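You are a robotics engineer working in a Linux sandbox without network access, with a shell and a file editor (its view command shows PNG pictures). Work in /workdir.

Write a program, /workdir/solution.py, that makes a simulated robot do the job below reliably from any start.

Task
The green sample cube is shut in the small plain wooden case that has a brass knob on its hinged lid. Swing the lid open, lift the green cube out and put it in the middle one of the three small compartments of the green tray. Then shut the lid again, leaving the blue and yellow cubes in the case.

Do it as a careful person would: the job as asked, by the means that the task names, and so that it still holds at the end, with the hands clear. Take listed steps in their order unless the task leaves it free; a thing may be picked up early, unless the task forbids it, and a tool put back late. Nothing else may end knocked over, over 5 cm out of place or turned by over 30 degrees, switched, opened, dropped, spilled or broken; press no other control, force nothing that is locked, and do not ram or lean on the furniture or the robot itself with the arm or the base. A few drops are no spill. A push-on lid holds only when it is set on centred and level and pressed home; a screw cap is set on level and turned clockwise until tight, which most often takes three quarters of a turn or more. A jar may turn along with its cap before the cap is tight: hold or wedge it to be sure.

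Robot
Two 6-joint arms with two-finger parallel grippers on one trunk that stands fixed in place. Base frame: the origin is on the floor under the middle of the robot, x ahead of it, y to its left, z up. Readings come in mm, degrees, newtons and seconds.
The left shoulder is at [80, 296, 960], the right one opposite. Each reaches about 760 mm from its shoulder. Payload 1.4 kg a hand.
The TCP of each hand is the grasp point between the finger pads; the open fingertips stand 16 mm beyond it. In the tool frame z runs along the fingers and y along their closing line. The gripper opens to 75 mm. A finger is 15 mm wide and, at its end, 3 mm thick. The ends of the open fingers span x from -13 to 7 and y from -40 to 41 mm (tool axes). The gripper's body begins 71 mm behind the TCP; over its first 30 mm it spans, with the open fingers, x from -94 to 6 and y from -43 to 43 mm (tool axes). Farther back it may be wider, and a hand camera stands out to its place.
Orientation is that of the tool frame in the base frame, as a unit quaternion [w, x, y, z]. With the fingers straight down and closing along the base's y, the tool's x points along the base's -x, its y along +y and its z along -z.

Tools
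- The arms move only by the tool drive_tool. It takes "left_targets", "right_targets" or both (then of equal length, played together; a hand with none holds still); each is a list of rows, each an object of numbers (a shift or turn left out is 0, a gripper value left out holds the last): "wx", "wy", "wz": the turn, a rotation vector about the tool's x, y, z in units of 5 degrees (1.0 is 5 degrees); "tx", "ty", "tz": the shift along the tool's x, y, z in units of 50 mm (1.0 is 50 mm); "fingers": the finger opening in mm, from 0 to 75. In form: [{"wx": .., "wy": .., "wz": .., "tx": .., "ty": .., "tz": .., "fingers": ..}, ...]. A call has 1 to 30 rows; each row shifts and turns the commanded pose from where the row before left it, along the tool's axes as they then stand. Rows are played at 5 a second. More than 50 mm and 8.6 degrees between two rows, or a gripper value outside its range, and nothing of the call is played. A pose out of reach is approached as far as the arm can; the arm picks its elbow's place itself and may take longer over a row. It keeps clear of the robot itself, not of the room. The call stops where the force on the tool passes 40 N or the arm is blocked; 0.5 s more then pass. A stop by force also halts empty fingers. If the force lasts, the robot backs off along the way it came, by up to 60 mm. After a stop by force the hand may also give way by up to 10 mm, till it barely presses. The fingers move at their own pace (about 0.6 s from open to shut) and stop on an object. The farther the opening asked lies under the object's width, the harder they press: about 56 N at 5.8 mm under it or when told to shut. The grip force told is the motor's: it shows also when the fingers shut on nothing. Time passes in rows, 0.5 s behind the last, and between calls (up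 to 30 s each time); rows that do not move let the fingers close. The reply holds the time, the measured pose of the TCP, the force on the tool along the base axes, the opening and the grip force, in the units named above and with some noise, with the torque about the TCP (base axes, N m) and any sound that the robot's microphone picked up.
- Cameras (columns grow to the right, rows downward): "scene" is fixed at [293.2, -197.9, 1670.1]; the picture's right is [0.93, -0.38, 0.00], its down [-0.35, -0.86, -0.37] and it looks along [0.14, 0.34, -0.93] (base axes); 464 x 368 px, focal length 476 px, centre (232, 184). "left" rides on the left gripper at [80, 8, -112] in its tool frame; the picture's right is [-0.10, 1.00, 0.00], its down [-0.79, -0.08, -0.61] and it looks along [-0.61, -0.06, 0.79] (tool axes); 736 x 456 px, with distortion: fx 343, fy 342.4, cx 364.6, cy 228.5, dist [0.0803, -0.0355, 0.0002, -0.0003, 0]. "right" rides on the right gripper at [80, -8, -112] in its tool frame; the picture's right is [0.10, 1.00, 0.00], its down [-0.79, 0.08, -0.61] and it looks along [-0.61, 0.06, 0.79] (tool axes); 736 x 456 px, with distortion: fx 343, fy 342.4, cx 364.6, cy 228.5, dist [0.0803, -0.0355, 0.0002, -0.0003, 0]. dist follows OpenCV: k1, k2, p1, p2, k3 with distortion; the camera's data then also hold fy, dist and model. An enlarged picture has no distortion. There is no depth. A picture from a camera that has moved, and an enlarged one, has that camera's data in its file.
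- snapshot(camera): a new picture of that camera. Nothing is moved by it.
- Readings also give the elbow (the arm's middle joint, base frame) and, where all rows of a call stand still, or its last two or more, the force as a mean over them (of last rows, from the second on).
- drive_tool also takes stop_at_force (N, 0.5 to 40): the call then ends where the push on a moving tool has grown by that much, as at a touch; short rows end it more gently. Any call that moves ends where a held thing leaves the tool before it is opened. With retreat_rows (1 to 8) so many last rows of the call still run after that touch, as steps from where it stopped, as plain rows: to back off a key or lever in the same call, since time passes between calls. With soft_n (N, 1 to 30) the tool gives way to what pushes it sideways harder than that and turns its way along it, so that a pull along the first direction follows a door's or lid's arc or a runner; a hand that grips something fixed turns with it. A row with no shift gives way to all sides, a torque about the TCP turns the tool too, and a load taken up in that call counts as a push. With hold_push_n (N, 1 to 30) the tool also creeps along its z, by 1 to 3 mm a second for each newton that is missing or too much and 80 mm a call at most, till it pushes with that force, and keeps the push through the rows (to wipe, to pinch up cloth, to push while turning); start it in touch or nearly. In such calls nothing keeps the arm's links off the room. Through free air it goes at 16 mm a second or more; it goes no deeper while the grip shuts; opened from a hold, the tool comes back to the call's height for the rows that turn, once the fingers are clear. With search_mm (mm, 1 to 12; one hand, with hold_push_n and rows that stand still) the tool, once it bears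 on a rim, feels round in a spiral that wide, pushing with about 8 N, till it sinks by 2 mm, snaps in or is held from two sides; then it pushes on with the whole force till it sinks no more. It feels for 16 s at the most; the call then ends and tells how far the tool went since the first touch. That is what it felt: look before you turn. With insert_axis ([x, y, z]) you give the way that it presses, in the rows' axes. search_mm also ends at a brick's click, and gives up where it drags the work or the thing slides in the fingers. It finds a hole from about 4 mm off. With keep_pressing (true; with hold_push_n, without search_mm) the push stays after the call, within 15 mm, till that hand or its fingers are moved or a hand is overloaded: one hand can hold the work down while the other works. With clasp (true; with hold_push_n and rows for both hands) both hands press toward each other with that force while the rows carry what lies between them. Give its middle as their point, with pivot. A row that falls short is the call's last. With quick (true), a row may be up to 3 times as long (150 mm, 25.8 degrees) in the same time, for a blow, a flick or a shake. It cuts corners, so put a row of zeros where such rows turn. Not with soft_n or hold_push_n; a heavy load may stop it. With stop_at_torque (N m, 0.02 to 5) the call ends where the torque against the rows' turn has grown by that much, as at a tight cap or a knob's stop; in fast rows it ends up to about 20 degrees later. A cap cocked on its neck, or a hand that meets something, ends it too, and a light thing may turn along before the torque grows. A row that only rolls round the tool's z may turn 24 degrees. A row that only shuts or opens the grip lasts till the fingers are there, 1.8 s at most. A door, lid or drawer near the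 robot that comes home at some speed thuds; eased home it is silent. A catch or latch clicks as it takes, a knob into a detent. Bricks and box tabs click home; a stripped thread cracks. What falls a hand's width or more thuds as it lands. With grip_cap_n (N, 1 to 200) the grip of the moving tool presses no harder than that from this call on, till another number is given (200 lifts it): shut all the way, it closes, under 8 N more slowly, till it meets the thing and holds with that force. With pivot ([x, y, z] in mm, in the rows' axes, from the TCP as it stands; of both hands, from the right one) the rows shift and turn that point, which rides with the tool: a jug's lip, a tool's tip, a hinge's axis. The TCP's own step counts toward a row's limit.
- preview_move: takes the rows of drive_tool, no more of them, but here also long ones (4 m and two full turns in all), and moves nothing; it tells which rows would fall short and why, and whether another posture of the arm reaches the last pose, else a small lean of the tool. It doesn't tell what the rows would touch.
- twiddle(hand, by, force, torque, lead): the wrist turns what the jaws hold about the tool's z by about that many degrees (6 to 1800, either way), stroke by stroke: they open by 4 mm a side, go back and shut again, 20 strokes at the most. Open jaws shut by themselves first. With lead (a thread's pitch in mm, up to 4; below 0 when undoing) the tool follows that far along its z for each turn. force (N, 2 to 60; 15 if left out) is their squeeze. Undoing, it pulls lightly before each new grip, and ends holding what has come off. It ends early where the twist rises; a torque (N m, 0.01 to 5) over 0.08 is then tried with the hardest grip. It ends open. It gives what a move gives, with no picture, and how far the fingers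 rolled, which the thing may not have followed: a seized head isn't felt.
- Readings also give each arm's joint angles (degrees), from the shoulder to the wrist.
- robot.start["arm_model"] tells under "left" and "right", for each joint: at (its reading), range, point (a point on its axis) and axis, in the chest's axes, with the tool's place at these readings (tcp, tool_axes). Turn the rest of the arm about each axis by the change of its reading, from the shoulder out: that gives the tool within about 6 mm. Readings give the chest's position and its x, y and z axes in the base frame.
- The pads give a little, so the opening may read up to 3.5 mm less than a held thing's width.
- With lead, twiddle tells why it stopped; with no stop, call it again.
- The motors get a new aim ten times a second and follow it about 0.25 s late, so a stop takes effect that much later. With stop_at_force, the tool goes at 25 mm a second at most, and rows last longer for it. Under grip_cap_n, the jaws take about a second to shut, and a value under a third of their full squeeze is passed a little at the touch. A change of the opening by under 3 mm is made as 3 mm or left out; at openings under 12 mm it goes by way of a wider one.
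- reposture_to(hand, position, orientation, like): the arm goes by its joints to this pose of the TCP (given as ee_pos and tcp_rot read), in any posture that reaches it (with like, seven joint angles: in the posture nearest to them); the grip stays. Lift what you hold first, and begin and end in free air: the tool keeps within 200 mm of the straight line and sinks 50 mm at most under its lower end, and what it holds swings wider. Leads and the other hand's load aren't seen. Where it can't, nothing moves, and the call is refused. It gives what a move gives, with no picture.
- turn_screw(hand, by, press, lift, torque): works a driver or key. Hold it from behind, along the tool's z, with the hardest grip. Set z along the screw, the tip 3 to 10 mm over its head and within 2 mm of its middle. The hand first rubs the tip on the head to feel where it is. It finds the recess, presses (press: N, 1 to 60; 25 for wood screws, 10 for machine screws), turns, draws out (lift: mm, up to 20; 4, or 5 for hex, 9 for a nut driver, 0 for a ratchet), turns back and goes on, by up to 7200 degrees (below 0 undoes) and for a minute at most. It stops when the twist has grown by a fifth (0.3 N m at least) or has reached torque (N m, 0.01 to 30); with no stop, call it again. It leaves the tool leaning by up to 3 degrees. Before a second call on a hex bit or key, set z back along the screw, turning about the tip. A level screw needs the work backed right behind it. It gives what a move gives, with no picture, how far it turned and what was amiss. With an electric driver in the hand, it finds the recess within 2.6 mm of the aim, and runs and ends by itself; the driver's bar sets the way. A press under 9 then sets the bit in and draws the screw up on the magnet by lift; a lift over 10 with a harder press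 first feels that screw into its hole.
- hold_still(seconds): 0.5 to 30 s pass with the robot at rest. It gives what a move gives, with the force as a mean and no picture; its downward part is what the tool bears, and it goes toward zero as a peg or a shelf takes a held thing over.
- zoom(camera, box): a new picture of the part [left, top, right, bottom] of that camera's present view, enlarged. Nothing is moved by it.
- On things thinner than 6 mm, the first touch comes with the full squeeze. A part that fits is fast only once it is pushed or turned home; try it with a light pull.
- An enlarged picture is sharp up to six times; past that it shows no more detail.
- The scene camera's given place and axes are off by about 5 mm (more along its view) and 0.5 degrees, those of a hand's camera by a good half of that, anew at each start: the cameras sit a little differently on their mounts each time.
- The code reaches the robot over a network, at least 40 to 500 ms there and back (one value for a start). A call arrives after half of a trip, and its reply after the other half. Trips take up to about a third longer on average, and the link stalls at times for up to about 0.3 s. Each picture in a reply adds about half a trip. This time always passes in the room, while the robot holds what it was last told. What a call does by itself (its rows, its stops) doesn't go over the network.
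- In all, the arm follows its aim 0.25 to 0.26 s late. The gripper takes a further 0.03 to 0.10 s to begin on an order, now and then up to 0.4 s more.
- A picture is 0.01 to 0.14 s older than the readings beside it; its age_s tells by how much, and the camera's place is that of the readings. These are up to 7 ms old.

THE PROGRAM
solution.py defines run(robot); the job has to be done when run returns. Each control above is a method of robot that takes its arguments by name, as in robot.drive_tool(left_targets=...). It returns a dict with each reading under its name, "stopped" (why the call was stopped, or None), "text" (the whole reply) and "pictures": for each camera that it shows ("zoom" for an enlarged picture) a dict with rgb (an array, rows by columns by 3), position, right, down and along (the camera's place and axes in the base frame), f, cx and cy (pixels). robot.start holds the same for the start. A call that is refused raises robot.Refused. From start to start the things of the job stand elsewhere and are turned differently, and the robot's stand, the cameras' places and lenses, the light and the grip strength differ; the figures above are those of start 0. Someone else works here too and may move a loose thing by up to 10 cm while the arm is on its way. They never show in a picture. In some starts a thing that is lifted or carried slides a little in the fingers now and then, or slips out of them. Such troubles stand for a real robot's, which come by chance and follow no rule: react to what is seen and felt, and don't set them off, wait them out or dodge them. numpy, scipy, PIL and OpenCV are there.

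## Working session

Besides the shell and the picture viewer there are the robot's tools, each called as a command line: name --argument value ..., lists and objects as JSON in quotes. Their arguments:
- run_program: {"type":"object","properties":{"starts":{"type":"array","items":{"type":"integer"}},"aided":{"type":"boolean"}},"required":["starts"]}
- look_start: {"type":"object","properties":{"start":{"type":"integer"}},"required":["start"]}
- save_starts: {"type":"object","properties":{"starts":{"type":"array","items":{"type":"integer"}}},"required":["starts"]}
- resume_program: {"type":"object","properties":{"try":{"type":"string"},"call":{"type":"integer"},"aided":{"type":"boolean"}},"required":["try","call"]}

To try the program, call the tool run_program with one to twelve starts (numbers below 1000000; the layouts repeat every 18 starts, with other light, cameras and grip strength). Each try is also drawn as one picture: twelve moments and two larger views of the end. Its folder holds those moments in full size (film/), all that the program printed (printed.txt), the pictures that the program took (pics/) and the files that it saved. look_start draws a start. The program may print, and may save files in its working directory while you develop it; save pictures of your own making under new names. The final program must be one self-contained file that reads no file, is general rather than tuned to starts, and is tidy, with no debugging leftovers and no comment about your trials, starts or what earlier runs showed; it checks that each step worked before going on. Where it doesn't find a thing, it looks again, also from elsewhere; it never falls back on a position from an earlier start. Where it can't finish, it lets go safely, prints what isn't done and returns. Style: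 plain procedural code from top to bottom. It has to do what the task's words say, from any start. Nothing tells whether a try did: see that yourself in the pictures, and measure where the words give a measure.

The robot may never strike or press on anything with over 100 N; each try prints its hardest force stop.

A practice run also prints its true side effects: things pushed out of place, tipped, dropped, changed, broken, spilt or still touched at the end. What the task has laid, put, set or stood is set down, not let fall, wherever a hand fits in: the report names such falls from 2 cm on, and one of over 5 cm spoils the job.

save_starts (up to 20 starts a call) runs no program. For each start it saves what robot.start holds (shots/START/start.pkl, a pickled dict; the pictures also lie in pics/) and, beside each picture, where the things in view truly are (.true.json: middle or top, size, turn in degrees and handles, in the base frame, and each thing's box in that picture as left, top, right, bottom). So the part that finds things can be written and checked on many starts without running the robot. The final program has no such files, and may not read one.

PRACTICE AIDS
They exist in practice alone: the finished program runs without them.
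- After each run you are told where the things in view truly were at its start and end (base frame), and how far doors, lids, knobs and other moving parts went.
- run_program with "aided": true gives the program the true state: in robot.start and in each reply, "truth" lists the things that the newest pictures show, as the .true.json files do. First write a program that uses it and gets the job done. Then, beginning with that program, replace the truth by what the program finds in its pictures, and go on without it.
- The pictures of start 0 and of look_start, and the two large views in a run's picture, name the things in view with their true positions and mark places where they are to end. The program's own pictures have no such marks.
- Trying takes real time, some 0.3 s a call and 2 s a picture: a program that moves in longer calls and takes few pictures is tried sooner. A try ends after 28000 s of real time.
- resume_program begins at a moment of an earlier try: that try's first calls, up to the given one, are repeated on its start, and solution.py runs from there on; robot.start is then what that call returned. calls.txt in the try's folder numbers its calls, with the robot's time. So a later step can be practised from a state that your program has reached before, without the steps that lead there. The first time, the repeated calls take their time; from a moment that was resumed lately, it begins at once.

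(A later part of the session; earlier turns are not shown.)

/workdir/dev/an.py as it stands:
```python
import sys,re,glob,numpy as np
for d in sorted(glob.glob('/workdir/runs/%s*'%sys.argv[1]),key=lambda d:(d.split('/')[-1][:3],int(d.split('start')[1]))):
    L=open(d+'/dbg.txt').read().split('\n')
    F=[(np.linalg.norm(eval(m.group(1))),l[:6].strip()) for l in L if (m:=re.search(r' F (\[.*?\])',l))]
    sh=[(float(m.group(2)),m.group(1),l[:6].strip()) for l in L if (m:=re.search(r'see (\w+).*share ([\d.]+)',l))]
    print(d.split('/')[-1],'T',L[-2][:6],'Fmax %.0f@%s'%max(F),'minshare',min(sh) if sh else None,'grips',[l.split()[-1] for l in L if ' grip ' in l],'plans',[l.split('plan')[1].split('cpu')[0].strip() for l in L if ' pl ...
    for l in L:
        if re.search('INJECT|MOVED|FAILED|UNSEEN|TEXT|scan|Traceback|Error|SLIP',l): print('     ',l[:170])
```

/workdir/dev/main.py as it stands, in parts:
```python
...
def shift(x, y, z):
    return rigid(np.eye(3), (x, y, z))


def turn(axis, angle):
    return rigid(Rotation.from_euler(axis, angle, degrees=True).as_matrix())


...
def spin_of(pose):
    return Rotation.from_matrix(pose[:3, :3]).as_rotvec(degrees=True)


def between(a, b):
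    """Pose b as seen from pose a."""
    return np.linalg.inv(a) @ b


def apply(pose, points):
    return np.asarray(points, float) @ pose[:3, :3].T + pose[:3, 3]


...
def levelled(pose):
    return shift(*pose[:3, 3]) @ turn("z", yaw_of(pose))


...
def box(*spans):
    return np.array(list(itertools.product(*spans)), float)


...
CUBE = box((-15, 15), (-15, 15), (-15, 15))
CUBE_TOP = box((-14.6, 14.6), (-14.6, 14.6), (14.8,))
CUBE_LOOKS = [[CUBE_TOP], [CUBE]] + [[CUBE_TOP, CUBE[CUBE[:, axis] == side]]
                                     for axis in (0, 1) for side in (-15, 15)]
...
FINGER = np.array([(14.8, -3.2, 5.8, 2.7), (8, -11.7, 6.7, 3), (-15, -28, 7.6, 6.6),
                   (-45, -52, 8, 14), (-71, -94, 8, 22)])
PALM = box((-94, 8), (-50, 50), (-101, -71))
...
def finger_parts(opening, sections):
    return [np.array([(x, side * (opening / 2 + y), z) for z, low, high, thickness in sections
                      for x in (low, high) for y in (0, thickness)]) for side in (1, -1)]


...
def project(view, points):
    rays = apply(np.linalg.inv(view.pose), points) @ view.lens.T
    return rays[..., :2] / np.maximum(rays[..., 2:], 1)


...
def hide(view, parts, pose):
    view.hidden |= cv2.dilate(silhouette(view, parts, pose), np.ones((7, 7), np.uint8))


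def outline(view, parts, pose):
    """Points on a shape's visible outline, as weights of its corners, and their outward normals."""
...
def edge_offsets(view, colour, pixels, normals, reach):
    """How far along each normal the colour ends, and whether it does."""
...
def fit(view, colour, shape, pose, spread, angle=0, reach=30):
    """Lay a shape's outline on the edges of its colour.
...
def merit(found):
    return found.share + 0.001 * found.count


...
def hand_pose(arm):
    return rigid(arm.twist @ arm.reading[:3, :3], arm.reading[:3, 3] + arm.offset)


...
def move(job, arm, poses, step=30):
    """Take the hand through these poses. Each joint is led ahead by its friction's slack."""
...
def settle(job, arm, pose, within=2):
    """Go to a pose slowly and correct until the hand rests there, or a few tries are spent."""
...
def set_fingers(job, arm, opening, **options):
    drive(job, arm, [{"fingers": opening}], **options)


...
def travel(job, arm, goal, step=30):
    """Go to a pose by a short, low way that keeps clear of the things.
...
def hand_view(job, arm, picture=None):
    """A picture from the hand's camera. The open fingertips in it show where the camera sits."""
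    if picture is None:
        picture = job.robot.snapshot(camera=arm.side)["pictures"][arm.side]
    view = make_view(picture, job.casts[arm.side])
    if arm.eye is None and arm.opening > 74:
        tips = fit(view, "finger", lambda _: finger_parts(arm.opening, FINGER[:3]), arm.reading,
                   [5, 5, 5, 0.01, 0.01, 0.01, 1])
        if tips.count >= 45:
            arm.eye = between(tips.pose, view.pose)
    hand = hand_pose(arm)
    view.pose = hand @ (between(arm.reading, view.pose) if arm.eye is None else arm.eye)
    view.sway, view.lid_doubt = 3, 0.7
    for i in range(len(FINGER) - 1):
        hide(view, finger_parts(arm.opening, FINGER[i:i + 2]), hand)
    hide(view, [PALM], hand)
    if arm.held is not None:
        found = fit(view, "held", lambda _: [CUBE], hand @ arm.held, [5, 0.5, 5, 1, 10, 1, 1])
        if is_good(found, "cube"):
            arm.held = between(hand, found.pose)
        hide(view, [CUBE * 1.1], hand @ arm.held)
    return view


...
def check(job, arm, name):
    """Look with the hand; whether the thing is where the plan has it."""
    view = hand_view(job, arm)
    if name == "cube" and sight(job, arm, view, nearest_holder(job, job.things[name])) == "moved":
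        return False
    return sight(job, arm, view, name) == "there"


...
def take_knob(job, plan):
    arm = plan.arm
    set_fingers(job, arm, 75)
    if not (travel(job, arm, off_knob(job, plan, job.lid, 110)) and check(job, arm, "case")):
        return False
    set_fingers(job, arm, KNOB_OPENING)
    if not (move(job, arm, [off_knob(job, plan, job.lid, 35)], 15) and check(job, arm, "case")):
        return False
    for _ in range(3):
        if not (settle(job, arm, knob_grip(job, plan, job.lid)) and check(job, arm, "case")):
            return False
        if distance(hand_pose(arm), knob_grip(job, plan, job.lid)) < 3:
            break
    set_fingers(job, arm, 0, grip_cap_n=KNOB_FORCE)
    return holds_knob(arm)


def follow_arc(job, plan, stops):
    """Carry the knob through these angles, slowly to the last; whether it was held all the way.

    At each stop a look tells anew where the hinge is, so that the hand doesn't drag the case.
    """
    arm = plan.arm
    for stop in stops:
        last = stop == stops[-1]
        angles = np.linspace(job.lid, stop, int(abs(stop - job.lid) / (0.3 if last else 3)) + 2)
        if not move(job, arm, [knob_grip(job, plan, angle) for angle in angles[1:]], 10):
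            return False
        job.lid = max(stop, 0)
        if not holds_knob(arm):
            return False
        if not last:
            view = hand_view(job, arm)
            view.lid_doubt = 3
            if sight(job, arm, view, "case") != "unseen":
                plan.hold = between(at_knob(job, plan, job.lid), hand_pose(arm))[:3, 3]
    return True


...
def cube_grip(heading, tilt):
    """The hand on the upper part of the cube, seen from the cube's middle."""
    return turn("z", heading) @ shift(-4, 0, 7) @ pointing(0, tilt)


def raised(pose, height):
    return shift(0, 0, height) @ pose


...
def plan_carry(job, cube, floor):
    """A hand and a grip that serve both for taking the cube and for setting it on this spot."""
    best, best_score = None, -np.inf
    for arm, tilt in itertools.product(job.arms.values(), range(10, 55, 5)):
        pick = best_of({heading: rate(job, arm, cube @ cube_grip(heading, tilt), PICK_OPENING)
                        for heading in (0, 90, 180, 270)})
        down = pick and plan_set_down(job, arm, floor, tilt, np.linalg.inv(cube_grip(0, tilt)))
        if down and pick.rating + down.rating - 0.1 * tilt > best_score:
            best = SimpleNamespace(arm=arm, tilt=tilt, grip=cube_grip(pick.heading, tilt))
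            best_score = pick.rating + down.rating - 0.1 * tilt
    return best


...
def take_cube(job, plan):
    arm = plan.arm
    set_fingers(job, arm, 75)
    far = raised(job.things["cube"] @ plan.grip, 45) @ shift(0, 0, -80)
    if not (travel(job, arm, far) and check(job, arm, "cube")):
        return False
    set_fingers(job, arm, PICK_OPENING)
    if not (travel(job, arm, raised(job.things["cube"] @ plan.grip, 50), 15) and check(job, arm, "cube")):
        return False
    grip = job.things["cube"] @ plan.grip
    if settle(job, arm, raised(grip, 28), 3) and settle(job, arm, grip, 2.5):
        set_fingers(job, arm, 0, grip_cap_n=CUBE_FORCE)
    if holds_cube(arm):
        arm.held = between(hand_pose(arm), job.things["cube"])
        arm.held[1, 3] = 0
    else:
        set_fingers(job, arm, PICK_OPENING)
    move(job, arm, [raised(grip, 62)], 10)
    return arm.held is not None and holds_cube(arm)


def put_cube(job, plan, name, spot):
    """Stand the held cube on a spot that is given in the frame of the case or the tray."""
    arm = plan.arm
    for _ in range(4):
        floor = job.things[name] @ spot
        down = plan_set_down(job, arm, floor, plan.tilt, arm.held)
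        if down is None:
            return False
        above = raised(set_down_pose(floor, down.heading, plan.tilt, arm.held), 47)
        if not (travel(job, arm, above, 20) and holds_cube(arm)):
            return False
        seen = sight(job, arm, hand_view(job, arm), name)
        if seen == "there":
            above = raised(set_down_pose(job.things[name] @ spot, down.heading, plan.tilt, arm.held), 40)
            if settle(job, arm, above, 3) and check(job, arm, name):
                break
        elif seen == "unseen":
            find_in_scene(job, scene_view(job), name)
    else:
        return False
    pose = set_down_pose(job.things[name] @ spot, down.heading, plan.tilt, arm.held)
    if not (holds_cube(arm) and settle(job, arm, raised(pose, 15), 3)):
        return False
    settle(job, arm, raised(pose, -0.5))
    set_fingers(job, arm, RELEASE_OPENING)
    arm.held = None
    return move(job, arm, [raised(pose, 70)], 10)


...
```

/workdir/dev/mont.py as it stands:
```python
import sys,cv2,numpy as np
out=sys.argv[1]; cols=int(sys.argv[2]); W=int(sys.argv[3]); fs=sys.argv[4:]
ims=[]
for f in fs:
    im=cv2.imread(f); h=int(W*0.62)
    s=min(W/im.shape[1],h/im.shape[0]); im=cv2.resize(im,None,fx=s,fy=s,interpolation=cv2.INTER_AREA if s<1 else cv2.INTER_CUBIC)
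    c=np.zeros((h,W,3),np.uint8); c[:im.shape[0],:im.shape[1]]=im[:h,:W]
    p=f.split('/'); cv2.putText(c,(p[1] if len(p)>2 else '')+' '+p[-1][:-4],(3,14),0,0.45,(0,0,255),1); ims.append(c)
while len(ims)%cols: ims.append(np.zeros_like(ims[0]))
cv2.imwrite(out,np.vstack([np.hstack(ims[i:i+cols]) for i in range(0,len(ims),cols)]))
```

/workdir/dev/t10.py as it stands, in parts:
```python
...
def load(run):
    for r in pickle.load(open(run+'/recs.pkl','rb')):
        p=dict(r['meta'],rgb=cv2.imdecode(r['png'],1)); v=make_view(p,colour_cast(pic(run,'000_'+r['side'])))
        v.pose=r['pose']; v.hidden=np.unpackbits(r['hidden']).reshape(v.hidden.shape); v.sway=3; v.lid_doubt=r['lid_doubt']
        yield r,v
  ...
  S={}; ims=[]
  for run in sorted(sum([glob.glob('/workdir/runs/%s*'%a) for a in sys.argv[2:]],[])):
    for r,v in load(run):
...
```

```bash
cd /workdir; sed -n '/take_cube/,/swing_lid/p' runs/015_start103/dbg.txt | cut -c1-250; python dev/mont.py /tmp/m.png 2 640 runs/015_start103/d{09,11,12,13}.jpg
```

```text
  56.1  >> take_cube
  69.2   move r ok [474.6 117.5 879.1] 2 err [ 1.   0.  -0.2] q [ 54.  52.  64.  29. 128.  42.] F [-5.3, -7.3, -0.7] open 75.0
  69.2      truth [('ube case', [534.0, 119.0, 774.0], 180.0)]
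  69.2   see case same [540.  117.8 755.1] yaw -0.2 lid 105.5 n 144 share 0.91 twist [-3.2  3.7  3.6] offset [  9.9 -13.8  -8.9] img 8 
  69.2   see cube same [534.6 116.9 777. ] yaw 90.0 lid 0.0 n 29 share 1.00 twist [-3.2  3.7  3.6] offset [  9.9 -13.8  -8.9] img 9 
  74.1   move r ok [530.6 116.9 834. ] 1 err [-0.3 -1.   0.5] q [ 51.  65.  48.  27. 129.  41.] F [-9.3, -12.8, 0.9] open 44.0
  74.1   see case same [540.  117.8 755.1] yaw -0.2 lid 105.6 n 143 share 0.93 twist [-3.2  3.7  3.6] offset [ 11.3 -13.   -9.4] img 10 
  74.1   see cube same [536.3 117.5 776.3] yaw 90.1 lid 0.0 n 40 share 1.00 twist [-3.2  3.7  3.6] offset [ 11.3 -13.   -9.4] img 11 
  77.1   move r ok [532.3 117.5 811.3] 1 err [0.5 0.  0.6] q [ 51.  66.  50.  24. 129.  41.] F [-0.9, 0.1, 1.4] open 44.0
  78.9   move r ok [532.3 117.5 783.3] 1 err [-0.1  0.7  1.3] q [ 51.  69.  51.  20. 129.  41.] F [-0.3, 0.9, 2.1] open 44.0
  80.6   grip 29.4
  82.8   move r ok [532.3 117.5 845.3] 1 err [-0.6 -2.8 -8.7] q [ 50.  65.  46.  29. 129.  41.] F [-0.2, 0.0, -2.6] open 29.4
  82.8  >> put_cube
  89.3   move r ok [ 437.7 -202.4  828.8] 3 err [-0.2 -0.4 -0.6] q [ 23.  11. 146. -28. 109.  19.] F [-1.2, 0.4, 0.6] open 29.4
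  89.3   see tray same [ 515.4 -202.6  758.3] yaw -0.2 lid 0.0 n 153 share 1.00 twist [-1.7  3.2  4.2] offset [ 4.3 -8.3 -1. ] img 12 ('held', array([0.4, 0. , 6.5]), array([-97.6, -97.7,  45.6]))
  91.7   move r ok [ 437.7 -202.4  821.8] 1 err [-3.9 -1.4 -3.9] q [ 22.  16. 145. -30. 110.  18.] F [-3.6, 0.9, 1.4] open 29.4
  92.8   move r ok [ 437.7 -202.4  821.8] 1 err [-1.1 -0.5 -0.8] q [ 22.  16. 144. -30. 110.  18.] F [-1.3, -1.7, -2.5] open 29.4
  92.8   see tray same [ 515.4 -202.6  758.3] yaw -0.2 lid 0.0 n 164 share 0.91 twist [-1.7  3.3  3.7] offset [ 4.1 -8.6 -1.4] img 13 ('held', array([0.4, 0. , 6.5]), array([-97.6, -97.7,  45.6]))
  95.2   move r ok [ 437.7 -202.4  796.8] 1 err [ 0.3 -0.2 -0.5] q [ 22.  22. 146. -38. 110.  17.] F [-0.5, -0.1, 2.7] open 29.4
  96.5   move r ok [ 437.7 -202.4  781.3] 1 err [2.4 1.1 3.8] q [ 22.  26. 146. -43. 110.  18.] F [-3.7, -1.1, 3.7] open 29.4
  97.5   move r ok [ 437.7 -202.4  781.3] 1 err [2.7 1.3 3.6] q [ 22.  26. 146. -43. 109.  17.] F [-4.3, -0.7, 4.7] open 29.4
  98.7   move r ok [ 437.7 -202.4  781.3] 1 err [3.3 0.8 3.3] q [ 22.  26. 146. -43. 109.  17.] F [-3.4, -0.4, 4.7] open 29.4
  99.9   move r ok [ 437.7 -202.4  781.3] 1 err [3.8 1.7 3.6] q [ 22.  26. 145. -43. 110.  18.] F [-2.3, -1.2, 5.0] open 29.4
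 101.2   move r ok [ 437.7 -202.4  781.3] 1 err [3.8 1.  3.4] q [ 22.  26. 145. -43. 110.  17.] F [-1.9, 0.0, 6.7] open 29.4
 105.0   move r ok [ 437.7 -202.4  851.8] 1 err [-2.3 -0.6 -2.5] q [ 22.   9. 143. -22. 109.  18.] F [0.2, 0.3, -2.8] open 40.3
 105.0  >> survey
 107.7    move r ok [ 269.9 -470.3 1009.1] 1 err [-1.5  1.8 -2.6] q [-38.  -4. 101.  73.  81. -34.] F [0.6, 1.5, 0.3] open 40.3
 107.7   scene case [540.  117.8 755.1] yaw -0.2 lid 105.0 cpu 0.4
 107.7   scene tray [ 515.5 -202.6  758.2] yaw -0.2 lid 105.0 cpu 0.2
 107.7   scene cube [ 452.1 -198.9  775. ] yaw 90.0 lid 105.0 cpu 0.3
 107.7  >> swing_lid
```

View /tmp/m.png

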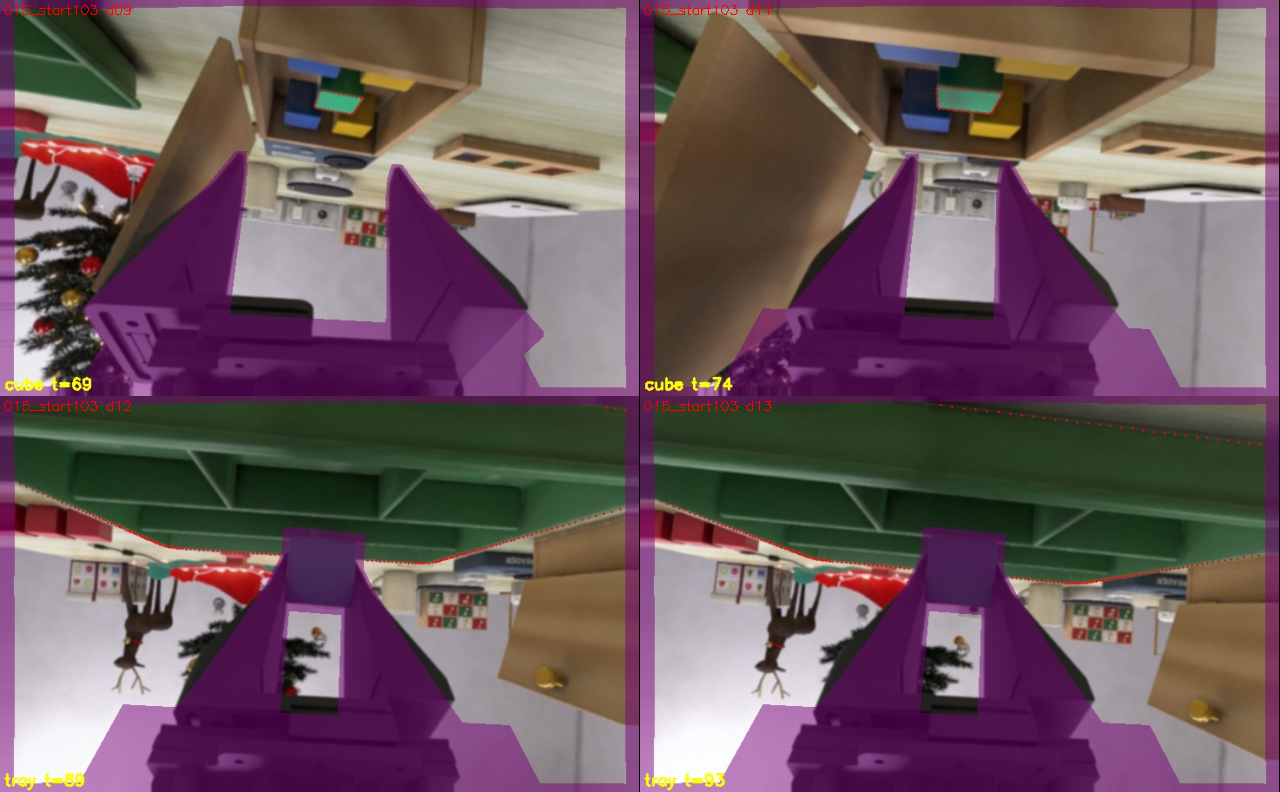

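```bash
cd /workdir/dev; cat > t17.py <<'EOF'
from t10 import *
ims=[]; S=[]
for run in sorted(sum([glob.glob('/workdir/runs/%s*'%a) for a in sys.argv[1:]],[])):
    for r,v in load(run):
        if r['held'] is None: continue
        v.hidden[:]=0
        for i in range(len(FINGER)-1): hide(v,finger_parts(29.3,FINGER[i:i+2]),r['hand'])
        hide(v,[PALM],r['hand'])
        f=fit(v,'held',lambda _:[CUBE],r['hand']@r['held'],[5,.5,5,1,10,1,1]); S.append(f.share)
        if f.share<0.8 or f.count<14:
            print(run[-12:],r['t'],'%.2f'%f.share,f.count,between(r['hand']@r['held'],f.pose)[:3,3])
            im=np.uint8(np.clip((v.rgb-4)*1.8,0,255))[...,::-1].copy(); w,n=outline(v,[CUBE],f.pose); px=project(v,apply(f.pose,w@CUBE))
            o,fo=edge_offsets(v,'held',px,n,3)
            for q,a,b in zip(px,o,fo): cv2.circle(im,tuple(np.int32(q.round())),1,(0,255,0) if b and abs(a)<1.5 else (0,0,255) if b else (255,0,0),-1)
            m=cv2.applyColorMap(np.uint8(v.maps['held']*255),cv2.COLORMAP_JET); c=np.int32(px.mean(0))
            ims.append(np.vstack([x[max(c[1]-80,0):max(c[1]-80,0)+160,c[0]-80:c[0]+80] for x in(im,m)]))
print(len(S),np.percentile(S,[0,10,50]))
if ims: cv2.imwrite('/tmp/m.png',cv2.resize(np.hstack(ims[:6]),None,fx=1.4,fy=1.4))
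EOF
python t17.py 011 013 014 015
```

```text
s/011_start1 85.8 0.69 25 [-0.  -0.1 -0. ]
s/011_start1 87.9 0.69 25 [-0.  0.  0.]
/011_start11 83.6 0.74 35 [ 0.1 -0.1 -0.1]
/011_start11 85.3 0.74 35 [ 0. -0. -0.]
/011_start13 84.8 0.66 27 [-0. -0.  0.]
/011_start13 90.8 0.68 28 [-0.  0.  0.]
/011_start14 73.5 0.68 25 [-0.   0.1  0. ]
/011_start14 75.2 0.70 26 [-0. -0. -0.]
/011_start15 81.1 0.68 28 [-0.   0.1  0. ]
/011_start15 83.1 0.68 28 [-0.  0. -0.]
/011_start16 71.4 0.71 27 [-0.  -0.1 -0. ]
/011_start16 73.4 0.71 27 [-0.  0.  0.]
s/011_start4 88.7 0.69 27 [-0.  0.  0.]
s/011_start4 91.3 0.70 28 [0.  0.1 0.1]
013_start100 69.7 0.67 29 [ 0.1 -0.   0.1]
013_start100 71.3 0.71 30 [ 0.1  0.  -0. ]
013_start101 244.0 0.54 22 [ 0.4 -0.   1.1]
013_start102 76.5 0.68 25 [ 0.1 -0.   0.1]
013_start102 78.1 0.68 25 [ 0.  0. -0.]
013_start106 99.5 0.76 31 [ 0.3 -0.  -0.7]
013_start107 72.9 0.75 30 [-0. -0.  0.]
013_start107 74.3 0.72 29 [-0.3 -0.1 -0.3]
013_start108 82.2 0.68 28 [-0.1 -0.  -0.1]
013_start108 83.5 0.68 28 [0.2 0.  0.2]
013_start110 71.5 0.68 25 [-0.   0.   0.1]
013_start110 73.1 0.69 25 [-0.1 -0.   0.2]
s/014_start0 126.2 0.62 25 [ 0.3  0.3 -0. ]
s/014_start1 130.8 0.55 18 [-0.1  0.   0.8]
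s/014_start1 133.0 0.55 18 [-0.3  0.   0.9]
014_start101 76.7 0.71 30 [0.  0.  0.1]
014_start101 78.4 0.74 31 [ 0. -0.  0.]
014_start103 124.1 0.70 28 [-0.1  0.   0.1]
014_start103 126.3 0.70 28 [-0.1 -0.   0. ]
014_start109 125.2 0.56 20 [ 0.1 -0.  -0.5]
014_start109 127.1 0.67 24 [-0. -0.  0.]
014_start110 75.9 0.69 27 [ 0.  0. -0.]
014_start110 80.0 0.69 27 [-0.2  0.   0.3]
s/014_start2 83.7 0.68 27 [ 0.  0. -0.]
s/014_start2 87.0 0.68 27 [-0.2  0.   0.2]
s/014_start3 74.9 0.71 27 [-0.4  0.  -0.1]
s/014_start3 76.5 0.72 28 [ 0.  -0.   0.1]
s/014_start4 101.7 0.68 26 [ 0.4 -0.   0.3]
s/014_start4 104.1 0.68 26 [ 0.3 -0.1  0.3]
s/015_start1 88.9 0.66 23 [ 0.4  0.  -0.1]
s/015_start1 90.9 0.71 25 [ 0.1  0.  -0. ]
015_start103 89.3 0.53 19 [ 0.4 -0.   0.3]
015_start103 92.8 0.57 20 [-0.4 -0.1  0.2]
015_start109 85.2 0.67 26 [ 0.  -0.1 -0. ]
015_start109 87.1 0.67 26 [-0.  -0.1 -0. ]
70 [0.5 0.7 0.7]
```

View /tmp/m.png

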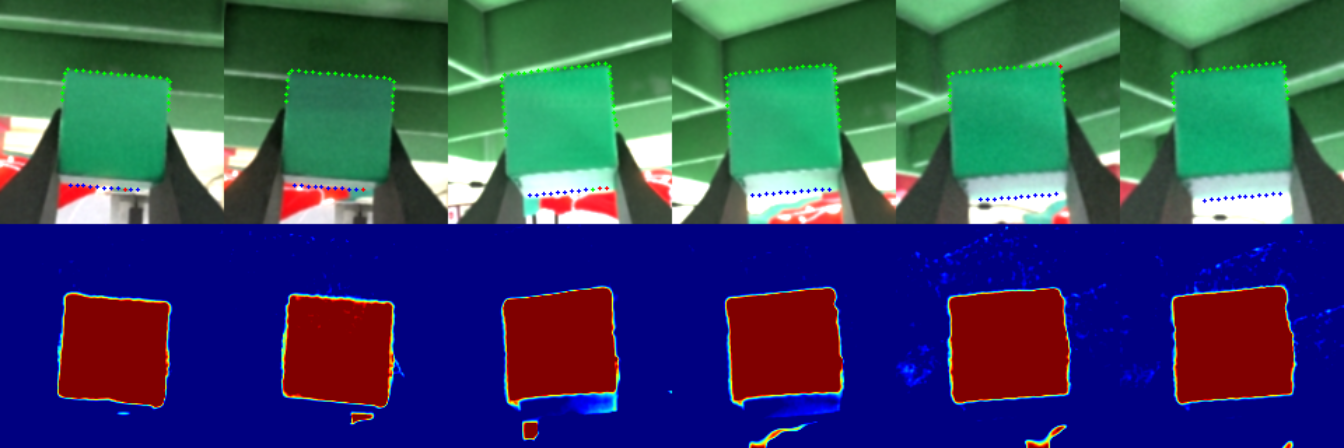

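```bash
cd /workdir/dev; python - <<'EOF'
p='main.py'; s=open(p).read()
def rep(a,b,n=1):
    global s
    assert s.count(a)==n,(s.count(a),a)
    s=s.replace(a,b)
rep('''        found = fit(view, "held", lambda _: [CUBE], hand @ arm.held, [5, 0.5, 5, 1, 10, 1, 1])
''','''        found = max((fit(view, "held", lambda _: [look], hand @ arm.held, [5, 0.5, 5, 1, 10, 1, 1])
                     for look in (CUBE, CUBE_BACK)), key=merit)
''')
rep('''CUBE_LOOKS = ''','''CUBE_BACK = box((-14.8,), (-14.6, 14.6), (-14.6, 14.6))
CUBE_LOOKS = ''')
rep('''best = SimpleNamespace(arm=arm, tilt=tilt, grip=cube_grip(pick.heading, tilt))''','''best = SimpleNamespace(arm=arm, tilt=tilt, heading=pick.heading)''')
rep('''    arm = plan.arm
    set_fingers(job, arm, 75)
    far = raised(job.things["cube"] @ plan.grip, 45) @ shift(0, 0, -80)
''','''    arm, grip = plan.arm, cube_grip(plan.heading, plan.tilt)
    set_fingers(job, arm, 75)
    far = raised(job.things["cube"] @ grip, 45) @ shift(0, 0, -80)
''')
rep('''    if not (travel(job, arm, raised(job.things["cube"] @ plan.grip, 50), 15) and check(job, arm, "cube")):
        return False
    grip = job.things["cube"] @ plan.grip
    if settle(job, arm, raised(grip, 28), 3) and settle(job, arm, grip, 2.5):
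''','''    near = raised(job.things["cube"] @ grip, 50)
    if not (travel(job, arm, near, 15) and check(job, arm, "cube")):
        return False
    pose = job.things["cube"] @ grip
    if settle(job, arm, raised(pose, 28), 3) and settle(job, arm, pose, 2.5):
''')
rep('''arm.held = between(hand_pose(arm), job.things["cube"])''','''arm.held = between(hand_pose(arm), job.things["cube"] @ turn("z", plan.heading))''')
rep('''move(job, arm, [raised(grip, 62)], 10)''','''move(job, arm, [raised(pose, 62)], 10)''')
rep('''    settle(job, arm, raised(pose, -0.5))
''','''    settle(job, arm, raised(pose, -1), 5)
''')
rep('''(0.3 if last else 3)''','''(1 if last else 3)''')
open(p,'w').write(s)
EOF
python - <<'EOF'
s=open('t17.py').read()
s=s.replace("""        f=fit(v,'held',lambda _:[CUBE],r['hand']@r['held'],[5,.5,5,1,10,1,1]); S.append(f.share)""","""        r['held']=max([r['held']@turn('z',a) for a in(0,90,180,270)],key=lambda h:h[1,1])
        f,L=max([(fit(v,'held',lambda _:[L],r['hand']@r['held'],[5,.5,5,1,10,1,1]),L) for L in(CUBE,CUBE_BACK)],key=lambda e:merit(e[0])); S.append(f.share)
        D.append([*between(r['hand']@r['held'],f.pose)[:3,3],spin_of(between(r['hand']@r['held'],f.pose))[1],spin_of(r['hand']@r['held'])[1],spin_of(np.linalg.inv(levelled(f.pose))@f.pose)[1]])""").replace("ims=[]; S=[]","ims=[]; S=[]; D=[]").replace("outline(v,[CUBE],f.pose); px=project(v,apply(f.pose,w@CUBE))","outline(v,[L],f.pose); px=project(v,apply(f.pose,w@L))")
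s+="\nD=np.array(D); print(D.mean(0),D.std(0),np.abs(D).max(0))\n"
open('t17.py','w').write(s)
EOF
python t17.py 011 013 014 015
```

```text
70 [0.8 1.  1. ]
[-1.9  0.1  0.5  0.3 -1.9 -1.6] [2.2 0.1 1.2 4.4 4.4 2.8] [ 6.5  0.4  5.5 16.2 21.5  8.8]
```

```bash
cd /workdir/dev; sed -i 's/^CUBE_BACK = .*/CUBE_BACK = box((-14.6,), (-14.9, 14.9), (-14.9, 14.9))/' main.py; python t17.py 011 013 014 015; cd ..; (cat dev/main.py dev/harness.py; echo "_SALT=2; _KINDS=['drop','case','case','case2','tray','tray','tilt84','tilt84','relay','back','letgo']"; cat dev/faults.py) > solution.py
```

```text
70 [0.8 1.  1. ]
[-0.5  0.   0.1 -0.4 -1.9 -2.4] [1.8 0.1 1.1 4.5 4.4 2.9] [ 5.7  0.4  5.5 15.8 21.5  8.8]
```

run_program --starts '[0,1,2,3,4,5,6,7,8,9,10,11]' --aided true

```text
start 0: the program ran to its end; ended at 149 s after 79 calls; force stops 0; side effects: none; picture: runs/016_start0/film.png
truly, at the start (base frame, mm): cube case lid middle [540.0, 171.0, 802.0], turned to -0.0 degrees (shut 0.0, open 105.0); tray's small middle compartment top [437.0, -150.0, 754.0], turned -90.0 degrees; cube case middle [540.0, 170.0, 774.0], turned -180.0 degrees; compartment tray middle [510.0, -150.0, 767.0], turned -90.0 degrees
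truly, at the end (base frame, mm): cube case lid middle [535.0, 170.0, 802.0], turned to -0.0 degrees (shut 0.0, open 105.0); cube middle [441.0, -151.0, 769.0], turned -92.0 degrees; tray's small middle compartment top [437.0, -150.0, 754.0], turned -90.0 degrees; cube middle [487.0, 191.0, 770.0], turned -91.0 degrees; cube middle [624.0, -458.0, 765.0], turned -87.0 degrees; cube middle [624.0, -419.0, 765.0], turned -90.0 degrees; cube middle [626.0, -497.0, 765.0], turned -87.0 degrees; cube middle [626.0, -381.0, 765.0], turned -96.0 degrees; cube middle [487.0, 147.0, 770.0], turned -91.0 degrees
truly, parts that move: cube case lid turns from 0 (shut) to 105 (open) degrees: -0 at the start, -0 to 105 on the way, -0 at the end; read key slides from 0 (shut) to 2 (open) mm: -0 at the start, -0 to -0 on the way, -0 at the end; turntable key slides from 0 (shut) to 2 (open) mm: -0 at the start, -0 to -0 on the way, -0 at the end
FAULT tilt84 0.89 1
Done: the green cube is in its compartment and the lid is shut.

start 1: the program ran to its end; ended at 195 s after 102 calls; force stops 0; side effects: none; picture: runs/016_start1/film.png
truly, at the start (base frame, mm): cube case lid middle [490.0, 121.0, 802.0], turned to -0.0 degrees (shut 0.0, open 105.0); tray's small middle compartment top [387.0, -200.0, 754.0], turned -90.0 degrees; cube case middle [490.0, 120.0, 774.0], turned 180.0 degrees; compartment tray middle [460.0, -200.0, 767.0], turned -90.0 degrees; read key middle [658.0, 112.0, 776.0], slid to -0.0 (shut 0.0, open 2.0)
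truly, at the end (base frame, mm): cube case lid middle [483.0, 119.0, 802.0], turned to -0.0 degrees (shut 0.0, open 105.0); cube middle [390.0, -199.0, 769.0], turned -90.0 degrees; tray's small middle compartment top [387.0, -200.0, 754.0], turned -90.0 degrees; cube middle [574.0, -469.0, 765.0], turned -90.0 degrees; cube middle [573.0, -508.0, 765.0], turned -88.0 degrees; cube middle [576.0, -431.0, 765.0], turned -96.0 degrees; cube middle [576.0, -547.0, 765.0], turned -87.0 degrees; compartment tray middle [460.0, -200.0, 767.0], turned -90.0 degrees; cube middle [435.0, 138.0, 770.0], turned -88.0 degrees; sorting board middle [610.0, 360.0, 758.0], turned -90.0 degrees
truly, parts that move: cube case lid turns from 0 (shut) to 105 (open) degrees: -0 at the start, -0 to 105 on the way, -0 at the end; read key slides from 0 (shut) to 2 (open) mm: -0 at the start, -0 to -0 on the way, -0 at the end; turntable key slides from 0 (shut) to 2 (open) mm: -0 at the start, -0 to -0 on the way, -0 at the end
FAULT letgo 0.73 0
Done: the green cube is in its compartment and the lid is shut.

start 2: the program ran to its end; ended at 132 s after 79 calls; force stops 0; side effects: none; picture: runs/016_start2/film.png
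truly, at the start (base frame, mm): cube case lid middle [590.0, 171.0, 802.0], turned to -0.0 degrees (shut 0.0, open 105.0); tray's small middle compartment top [487.0, -150.0, 754.0], turned -90.0 degrees; cube case middle [590.0, 170.0, 774.0], turned 180.0 degrees; compartment tray middle [560.0, -150.0, 767.0], turned -90.0 degrees
truly, at the end (base frame, mm): cube case lid middle [581.0, 167.0, 802.0], turned to -0.0 degrees (shut 0.0, open 105.0); cube middle [490.0, -150.0, 769.0], turned -100.0 degrees; tray's small middle compartment top [487.0, -150.0, 754.0], turned -90.0 degrees
truly, parts that move: cube case lid turns from 0 (shut) to 105 (open) degrees: -0 at the start, -0 to 105 on the way, -0 at the end; read key slides from 0 (shut) to 2 (open) mm: -0 at the start, -0 to -0 on the way, -0 at the end; turntable key slides from 0 (shut) to 2 (open) mm: -0 at the start, -0 to -0 on the way, -0 at the end
FAULT tilt84 0.39 0
Done: the green cube is in its compartment and the lid is shut.

start 3: the program ran to its end; ended at 163 s after 104 calls; force stops 0; side effects: none; picture: runs/016_start3/film.png
truly, at the start (base frame, mm): cube case lid middle [540.0, 121.0, 802.0], turned to -0.0 degrees (shut 0.0, open 105.0); tray's small middle compartment top [437.0, -200.0, 754.0], turned -90.0 degrees; cube case middle [540.0, 120.0, 774.0], turned 180.0 degrees; compartment tray middle [510.0, -200.0, 767.0], turned -90.0 degrees
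truly, at the end (base frame, mm): cube case lid middle [536.0, 121.0, 802.0], turned to -0.0 degrees (shut 0.0, open 105.0); cube middle [438.0, -202.0, 769.0], turned -80.0 degrees; tray's small middle compartment top [437.0, -200.0, 754.0], turned -90.0 degrees; cube middle [624.0, -469.0, 765.0], turned -90.0 degrees; cube middle [623.0, -508.0, 765.0], turned -88.0 degrees; cube middle [626.0, -431.0, 765.0], turned -96.0 degrees; cube middle [626.0, -547.0, 765.0], turned -87.0 degrees; compartment tray middle [510.0, -200.0, 767.0], turned -90.0 degrees
truly, parts that move: cube case lid turns from 0 (shut) to 105 (open) degrees: -0 at the start, -0 to 105 on the way, -0 at the end; read key slides from 0 (shut) to 2 (open) mm: -0 at the start, -0 to -0 on the way, -0 at the end; turntable key slides from 0 (shut) to 2 (open) mm: -0 at the start, -0 to -0 on the way, -0 at the end
FAULT relay 0.75 1
Done: the green cube is in its compartment and the lid is shut.

start 4: the program ran to its end; ended at 179 s after 87 calls; force stops 0; side effects: none; picture: runs/016_start4/film.png
truly, at the start (base frame, mm): cube case lid middle [540.0, 171.0, 802.0], turned to -0.0 degrees (shut 0.0, open 105.0); tray's small middle compartment top [437.0, -150.0, 754.0], turned -90.0 degrees; compartment tray middle [510.0, -150.0, 767.0], turned -90.0 degrees; cube case middle [540.0, 170.0, 774.0], turned 180.0 degrees
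truly, at the end (base frame, mm): cube case lid middle [535.0, 171.0, 802.0], turned to -0.0 degrees (shut 0.0, open 105.0); cube middle [439.0, -153.0, 769.0], turned -30.0 degrees; tray's small middle compartment top [437.0, -150.0, 754.0], turned -90.0 degrees; cube middle [487.0, 192.0, 770.0], turned -90.0 degrees; cube middle [624.0, -458.0, 765.0], turned -88.0 degrees; cube middle [626.0, -497.0, 765.0], turned -87.0 degrees; cube middle [624.0, -419.0, 765.0], turned -90.0 degrees; cube middle [626.0, -381.0, 765.0], turned -96.0 degrees
truly, parts that move: cube case lid turns from 0 (shut) to 105 (open) degrees: -0 at the start, -0 to 105 on the way, -0 at the end; read key slides from 0 (shut) to 2 (open) mm: -0 at the start, -0 to -0 on the way, -0 at the end; turntable key slides from 0 (shut) to 2 (open) mm: -0 at the start, -0 to -0 on the way, -0 at the end
FAULT case 0.72 1
Done: the green cube is in its compartment and the lid is shut.

start 5: the program ran to its end; ended at 139 s after 97 calls; force stops 0; side effects: none; picture: runs/016_start5/film.png
truly, at the start (base frame, mm): cube case lid middle [490.0, 121.0, 802.0], turned to -0.0 degrees (shut 0.0, open 105.0); tray's small middle compartment top [387.0, -200.0, 754.0], turned -90.0 degrees; cube case middle [490.0, 120.0, 774.0], turned 180.0 degrees; compartment tray middle [460.0, -200.0, 767.0], turned -90.0 degrees
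truly, at the end (base frame, mm): cube case lid middle [486.0, 120.0, 802.0], turned to -0.0 degrees (shut 0.0, open 105.0); cube middle [390.0, -207.0, 769.0], turned -160.0 degrees; tray's small middle compartment top [387.0, -200.0, 754.0], turned -90.0 degrees; cube middle [574.0, -469.0, 765.0], turned -90.0 degrees; cube middle [573.0, -508.0, 765.0], turned -88.0 degrees; cube middle [576.0, -431.0, 765.0], turned -96.0 degrees; cube middle [576.0, -547.0, 765.0], turned -87.0 degrees; compartment tray middle [460.0, -200.0, 767.0], turned -90.0 degrees; cube middle [438.0, 141.0, 770.0], turned -90.0 degrees; sorting board middle [610.0, 360.0, 758.0], turned -90.0 degrees
truly, parts that move: cube case lid turns from 0 (shut) to 105 (open) degrees: -0 at the start, -0 to 105 on the way, -0 at the end; read key slides from 0 (shut) to 2 (open) mm: -0 at the start, -0 to -0 on the way, -0 at the end; turntable key slides from 0 (shut) to 2 (open) mm: -0 at the start, -0 to -0 on the way, -0 at the end
FAULT case 0.44 0
Done: the green cube is in its compartment and the lid is shut.

start 6: the program ran to its end; ended at 124 s after 83 calls; force stops 0; side effects: none; picture: runs/016_start6/film.png
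truly, at the start (base frame, mm): cube case lid middle [590.0, 171.0, 802.0], turned to -0.0 degrees (shut 0.0, open 105.0); tray's small middle compartment top [487.0, -150.0, 754.0], turned -90.0 degrees; cube case middle [590.0, 170.0, 774.0], turned 180.0 degrees; compartment tray middle [560.0, -150.0, 767.0], turned -90.0 degrees
truly, at the end (base frame, mm): cube case lid middle [583.0, 169.0, 802.0], turned to -0.0 degrees (shut 0.0, open 105.0); cube middle [490.0, -150.0, 769.0], turned -90.0 degrees; tray's small middle compartment top [487.0, -150.0, 754.0], turned -90.0 degrees; cube middle [535.0, 190.0, 770.0], turned -89.0 degrees
truly, parts that move: cube case lid turns from 0 (shut) to 105 (open) degrees: -0 at the start, -0 to 105 on the way, -0 at the end; read key slides from 0 (shut) to 2 (open) mm: -0 at the start, -0 to -0 on the way, -0 at the end; turntable key slides from 0 (shut) to 2 (open) mm: -0 at the start, -0 to -0 on the way, -0 at the end
FAULT tilt84 0.91 1
Done: the green cube is in its compartment and the lid is shut.

start 7: the program ran to its end; ended at 146 s after 93 calls; force stops 0; side effects: none; picture: runs/016_start7/film.png
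truly, at the start (base frame, mm): cube case lid middle [540.0, 121.0, 802.0], turned to -0.0 degrees (shut 0.0, open 105.0); tray's small middle compartment top [437.0, -200.0, 754.0], turned -90.0 degrees; cube case middle [540.0, 120.0, 774.0], turned -180.0 degrees; compartment tray middle [510.0, -200.0, 767.0], turned -90.0 degrees
truly, at the end (base frame, mm): cube case lid middle [534.0, 117.0, 802.0], turned to -0.0 degrees (shut 0.0, open 105.0); cube middle [440.0, -199.0, 769.0], turned -90.0 degrees; tray's small middle compartment top [437.0, -200.0, 754.0], turned -90.0 degrees; cube middle [624.0, -469.0, 765.0], turned -90.0 degrees; compartment tray middle [510.0, -200.0, 767.0], turned -90.0 degrees; cube middle [624.0, -508.0, 765.0], turned -87.0 degrees; cube middle [626.0, -431.0, 765.0], turned -96.0 degrees; cube middle [626.0, -547.0, 765.0], turned -87.0 degrees
truly, parts that move: cube case lid turns from 0 (shut) to 105 (open) degrees: -0 at the start, -0 to 105 on the way, -0 at the end; read key slides from 0 (shut) to 2 (open) mm: -0 at the start, -0 to -0 on the way, -0 at the end; turntable key slides from 0 (shut) to 2 (open) mm: -0 at the start, -0 to -0 on the way, -0 at the end
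FAULT case 0.39 1
Done: the green cube is in its compartment and the lid is shut.

start 8: the program ran to its end; ended at 138 s after 91 calls; force stops 0; side effects: none; picture: runs/016_start8/film.png
truly, at the start (base frame, mm): cube case lid middle [490.0, 121.0, 802.0], turned to -0.0 degrees (shut 0.0, open 105.0); tray's small middle compartment top [387.0, -200.0, 754.0], turned -90.0 degrees; cube case middle [490.0, 120.0, 774.0], turned 180.0 degrees; compartment tray middle [460.0, -200.0, 767.0], turned -90.0 degrees; read key middle [658.0, 112.0, 776.0], slid to -0.0 (shut 0.0, open 2.0)
truly, at the end (base frame, mm): cube case lid middle [484.0, 122.0, 802.0], turned to -0.0 degrees (shut 0.0, open 105.0); cube middle [391.0, -197.0, 769.0], turned -90.0 degrees; tray's small middle compartment top [387.0, -200.0, 754.0], turned -90.0 degrees; cube middle [574.0, -469.0, 765.0], turned -90.0 degrees; cube middle [576.0, -431.0, 765.0], turned -96.0 degrees; cube middle [573.0, -508.0, 765.0], turned -88.0 degrees; cube middle [576.0, -547.0, 765.0], turned -87.0 degrees; compartment tray middle [460.0, -200.0, 767.0], turned -90.0 degrees; sorting board middle [610.0, 360.0, 758.0], turned -90.0 degrees; cube middle [435.0, 142.0, 770.0], turned -90.0 degrees
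truly, parts that move: cube case lid turns from 0 (shut) to 105 (open) degrees: -0 at the start, -0 to 105 on the way, -0 at the end; read key slides from 0 (shut) to 2 (open) mm: -0 at the start, -0 to -0 on the way, -0 at the end; turntable key slides from 0 (shut) to 2 (open) mm: -0 at the start, -0 to -0 on the way, -0 at the end
FAULT case 0.86 0
Done: the green cube is in its compartment and the lid is shut.

start 9: the program ran to its end; ended at 147 s after 79 calls; force stops 0; side effects: none; picture: runs/016_start9/film.png
truly, at the start (base frame, mm): cube case lid middle [590.0, 171.0, 802.0], turned to -0.0 degrees (shut 0.0, open 105.0); tray's small middle compartment top [487.0, -150.0, 754.0], turned -90.0 degrees; cube case middle [590.0, 170.0, 774.0], turned 180.0 degrees; compartment tray middle [560.0, -150.0, 767.0], turned -90.0 degrees
truly, at the end (base frame, mm): cube case lid middle [586.0, 172.0, 802.0], turned to -0.0 degrees (shut 0.0, open 105.0); cube middle [489.0, -151.0, 769.0], turned -110.0 degrees; tray's small middle compartment top [487.0, -150.0, 754.0], turned -90.0 degrees
truly, parts that move: cube case lid turns from 0 (shut) to 105 (open) degrees: -0 at the start, -0 to 105 on the way, -0 at the end; read key slides from 0 (shut) to 2 (open) mm: -0 at the start, -0 to -0 on the way, -0 at the end; turntable key slides from 0 (shut) to 2 (open) mm: -0 at the start, -0 to -0 on the way, -0 at the end
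FAULT tilt84 0.14 1
Done: the green cube is in its compartment and the lid is shut.

start 10: the program ran to its end; ended at 151 s after 96 calls; force stops 0; side effects: none; picture: runs/016_start10/film.png
truly, at the start (base frame, mm): cube case lid middle [540.0, 121.0, 802.0], turned to -0.0 degrees (shut 0.0, open 105.0); tray's small middle compartment top [437.0, -200.0, 754.0], turned -90.0 degrees; cube case middle [540.0, 120.0, 774.0], turned 180.0 degrees; compartment tray middle [510.0, -200.0, 767.0], turned -90.0 degrees
truly, at the end (base frame, mm): cube case lid middle [537.0, 90.0, 802.0], turned to -0.0 degrees (shut 0.0, open 105.0); cube middle [437.0, -198.0, 769.0], turned -90.0 degrees; tray's small middle compartment top [437.0, -200.0, 754.0], turned -90.0 degrees; cube middle [624.0, -469.0, 765.0], turned -90.0 degrees; cube middle [623.0, -508.0, 765.0], turned -88.0 degrees; cube middle [626.0, -431.0, 765.0], turned -96.0 degrees; cube middle [626.0, -547.0, 765.0], turned -87.0 degrees; compartment tray middle [510.0, -200.0, 767.0], turned -90.0 degrees
truly, parts that move: cube case lid turns from 0 (shut) to 105 (open) degrees: -0 at the start, -0 to 105 on the way, -0 at the end; read key slides from 0 (shut) to 2 (open) mm: -0 at the start, -0 to -0 on the way, -0 at the end; turntable key slides from 0 (shut) to 2 (open) mm: -0 at the start, -0 to -0 on the way, -0 at the end
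FAULT case 0.45 1
Done: the green cube is in its compartment and the lid is shut.

start 11: the program ran to its end; ended at 163 s after 98 calls; force stops 0; side effects: none; picture: runs/016_start11/film.png
truly, at the start (base frame, mm): cube case lid middle [540.0, 121.0, 802.0], turned to -0.0 degrees (shut 0.0, open 105.0); tray's small middle compartment top [437.0, -200.0, 754.0], turned -90.0 degrees; cube case middle [540.0, 120.0, 774.0], turned 180.0 degrees; compartment tray middle [510.0, -200.0, 767.0], turned -90.0 degrees
truly, at the end (base frame, mm): cube case lid middle [542.0, 120.0, 802.0], turned to -0.0 degrees (shut 0.0, open 105.0); cube middle [439.0, -201.0, 769.0], turned -10.0 degrees; tray's small middle compartment top [437.0, -200.0, 754.0], turned -90.0 degrees; cube middle [624.0, -469.0, 765.0], turned -90.0 degrees; cube middle [623.0, -508.0, 765.0], turned -88.0 degrees; cube middle [626.0, -431.0, 765.0], turned -96.0 degrees; compartment tray middle [510.0, -200.0, 767.0], turned -90.0 degrees; cube middle [626.0, -547.0, 765.0], turned -87.0 degrees
truly, parts that move: cube case lid turns from 0 (shut) to 105 (open) degrees: -0 at the start, -0 to 105 on the way, -0 at the end; read key slides from 0 (shut) to 2 (open) mm: -0 at the start, -0 to -0 on the way, -0 at the end; turntable key slides from 0 (shut) to 2 (open) mm: -0 at the start, -0 to -0 on the way, -0 at the end
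FAULT case2 0.86 1
Done: the green cube is in its compartment and the lid is shut.
```

```bash
cd /workdir; python dev/an.py 016 | cut -c1-150 | head -120
```

```text
016_start0 T  144.7 Fmax 12@81.6 minshare (0.89, 'case', '61.0') grips ['17.1', '29.3', '17.1'] plans ['left -30 72', "('left', 45)", 'left -30 72']
       137.6    TEXT None ['heard: thud']
016_start1 T  191.6 Fmax 15@117.7 minshare (0.9, 'case', '72.6') grips ['17.1', '29.4', '29.4', '17.1'] plans ['left -30 78', "('right', 45)", "('righ
       185.2    TEXT None ['heard: thud']
016_start2 T  129.5 Fmax 14@74.8 minshare (0.91, 'case', '27.8') grips ['17.0', '29.4', '17.0'] plans ['left -30 72', "('left', 45)", 'left -30 72']
       122.5    TEXT None ['heard: thud']
016_start3 T  161.2 Fmax 14@54.0 minshare (0.88, 'tray', '99.5') grips ['17.1', '29.2', '29.4', '17.1'] plans ['left -30 78', "('left', 25)", "('right
016_start4 T  174.7 Fmax 13@88.8 minshare (0.91, 'case', '38.3') grips ['17.1', '29.4', '17.1'] plans ['left -30 72', "('left', 30)", 'left -30 78', '
       104.3  INJECT case [-73.8 -57.6   0. ]
       116.1    UNSEEN case img 14
       116.1   take_knob FAILED
       119.8   move l FAILED [306.3 -88.8 953.6] 2 err [ 59.2  47.1 -23. ] q [ 70.  53.  61.  66. 154. -19.] F [0.8, -6.4, -0.6] open 46.1
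       167.9    TEXT None ['heard: thud']
016_start5 T  137.2 Fmax 17@81.2 minshare (0.73, 'case', '39.1') grips ['17.0', '29.4', '17.0'] plans ['left -30 72', 'left -30 78', "('left', 30)", '
         5.2  INJECT case [ 5.7 51.   0. ]
        11.2    see case MOVED [491.9 127.7 747.6] yaw -0.0 lid 0.0 n 125 share 1.00 twist [ 1.2  1.4 -1.6] offset [  1.1   9.9 -11.1] img 1 
        11.2   take_knob FAILED
       131.6    TEXT None ['heard: thud']
016_start6 T  122.0 Fmax 14@69.0 minshare (0.86, 'case', '56.0') grips ['17.2', '29.2', '17.2'] plans ['left -30 72', "('left', 50)", 'left -30 72']
       115.4    TEXT None ['heard: thud']
016_start7 T  144.3 Fmax 15@61.1 minshare (0.9, 'case', '55.6') grips ['17.1', '29.3', '17.5'] plans ['left -30 78', "('right', 50)", 'left -30 78', '
        85.1  INJECT case [40.5 33.4  0. ]
        93.0    see case MOVED [558.4 123.5 748.4] yaw 0.7 lid 105.3 n 149 share 0.96 twist [ 1.2  0.8 -3.2] offset [16.2 18.2 -9. ] img 14 
        93.0   take_knob FAILED
016_start8 T  135.9 Fmax 11@69.5 minshare (0.92, 'case', '69.5') grips ['17.0', '29.2', '17.0'] plans ['left -30 84', 'left -30 78', "('right', 45)", 
         5.0  INJECT case [ 23.5 -70.8   0. ]
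        12.2    see case MOVED [493.9 105.  754.2] yaw 0.1 lid 0.0 n 89 share 1.00 twist [ 0.5  0.5 -1.4] offset [ 2.6 -9.7  4.5] img 1 
        12.2   take_knob FAILED
       130.1    TEXT None ['heard: thud']
016_start9 T  143.3 Fmax 13@84.8 minshare (0.9, 'case', '38.0') grips ['17.1', '29.3', '17.1'] plans ['left -30 72', "('left', 45)", 'left -30 72']
       136.7    TEXT None ['heard: thud']
016_start10 T  148.7 Fmax 12@58.4 minshare (0.91, 'case', '120.2') grips ['17.1', '29.3', '17.0'] plans ['left -30 78', "('right', 50)", 'left -30 72'
        89.8  INJECT case [80.1 39.1  0. ]
        98.4    see case MOVED [552.3  98.9 747. ] yaw 19.5 lid 105.2 n 149 share 0.96 twist [-1.1 -1.3 -0.5] offset [ 8.7  3.  -4.3] img 14 
        98.4   take_knob FAILED
       103.3   move l FAILED [474.7 -54.5 942.6] 2 err [ 49.6  52.  -20.4] q [ 51.  62.  51.  43. 154. -53.] F [-1.3, 2.8, 0.5] open 48.2
       141.4    TEXT None ['heard: thud']
016_start11 T  160.2 Fmax 16@100.9 minshare (0.92, 'case', '134.0') grips ['17.2', '29.2', '17.2'] plans ['left -30 78', "('right', 45)", "('left', 45
        53.7  INJECT case [ 12.1 -75.2   0. ]
        64.4   see case MOVED [536.8 105.8 746.4] yaw -1.3 lid 105.2 n 176 share 0.94 twist [-0.9 -1.4  2.9] offset [-4.2 -9.5  0.3] img 9 
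        64.4  take_cube FAILED
```

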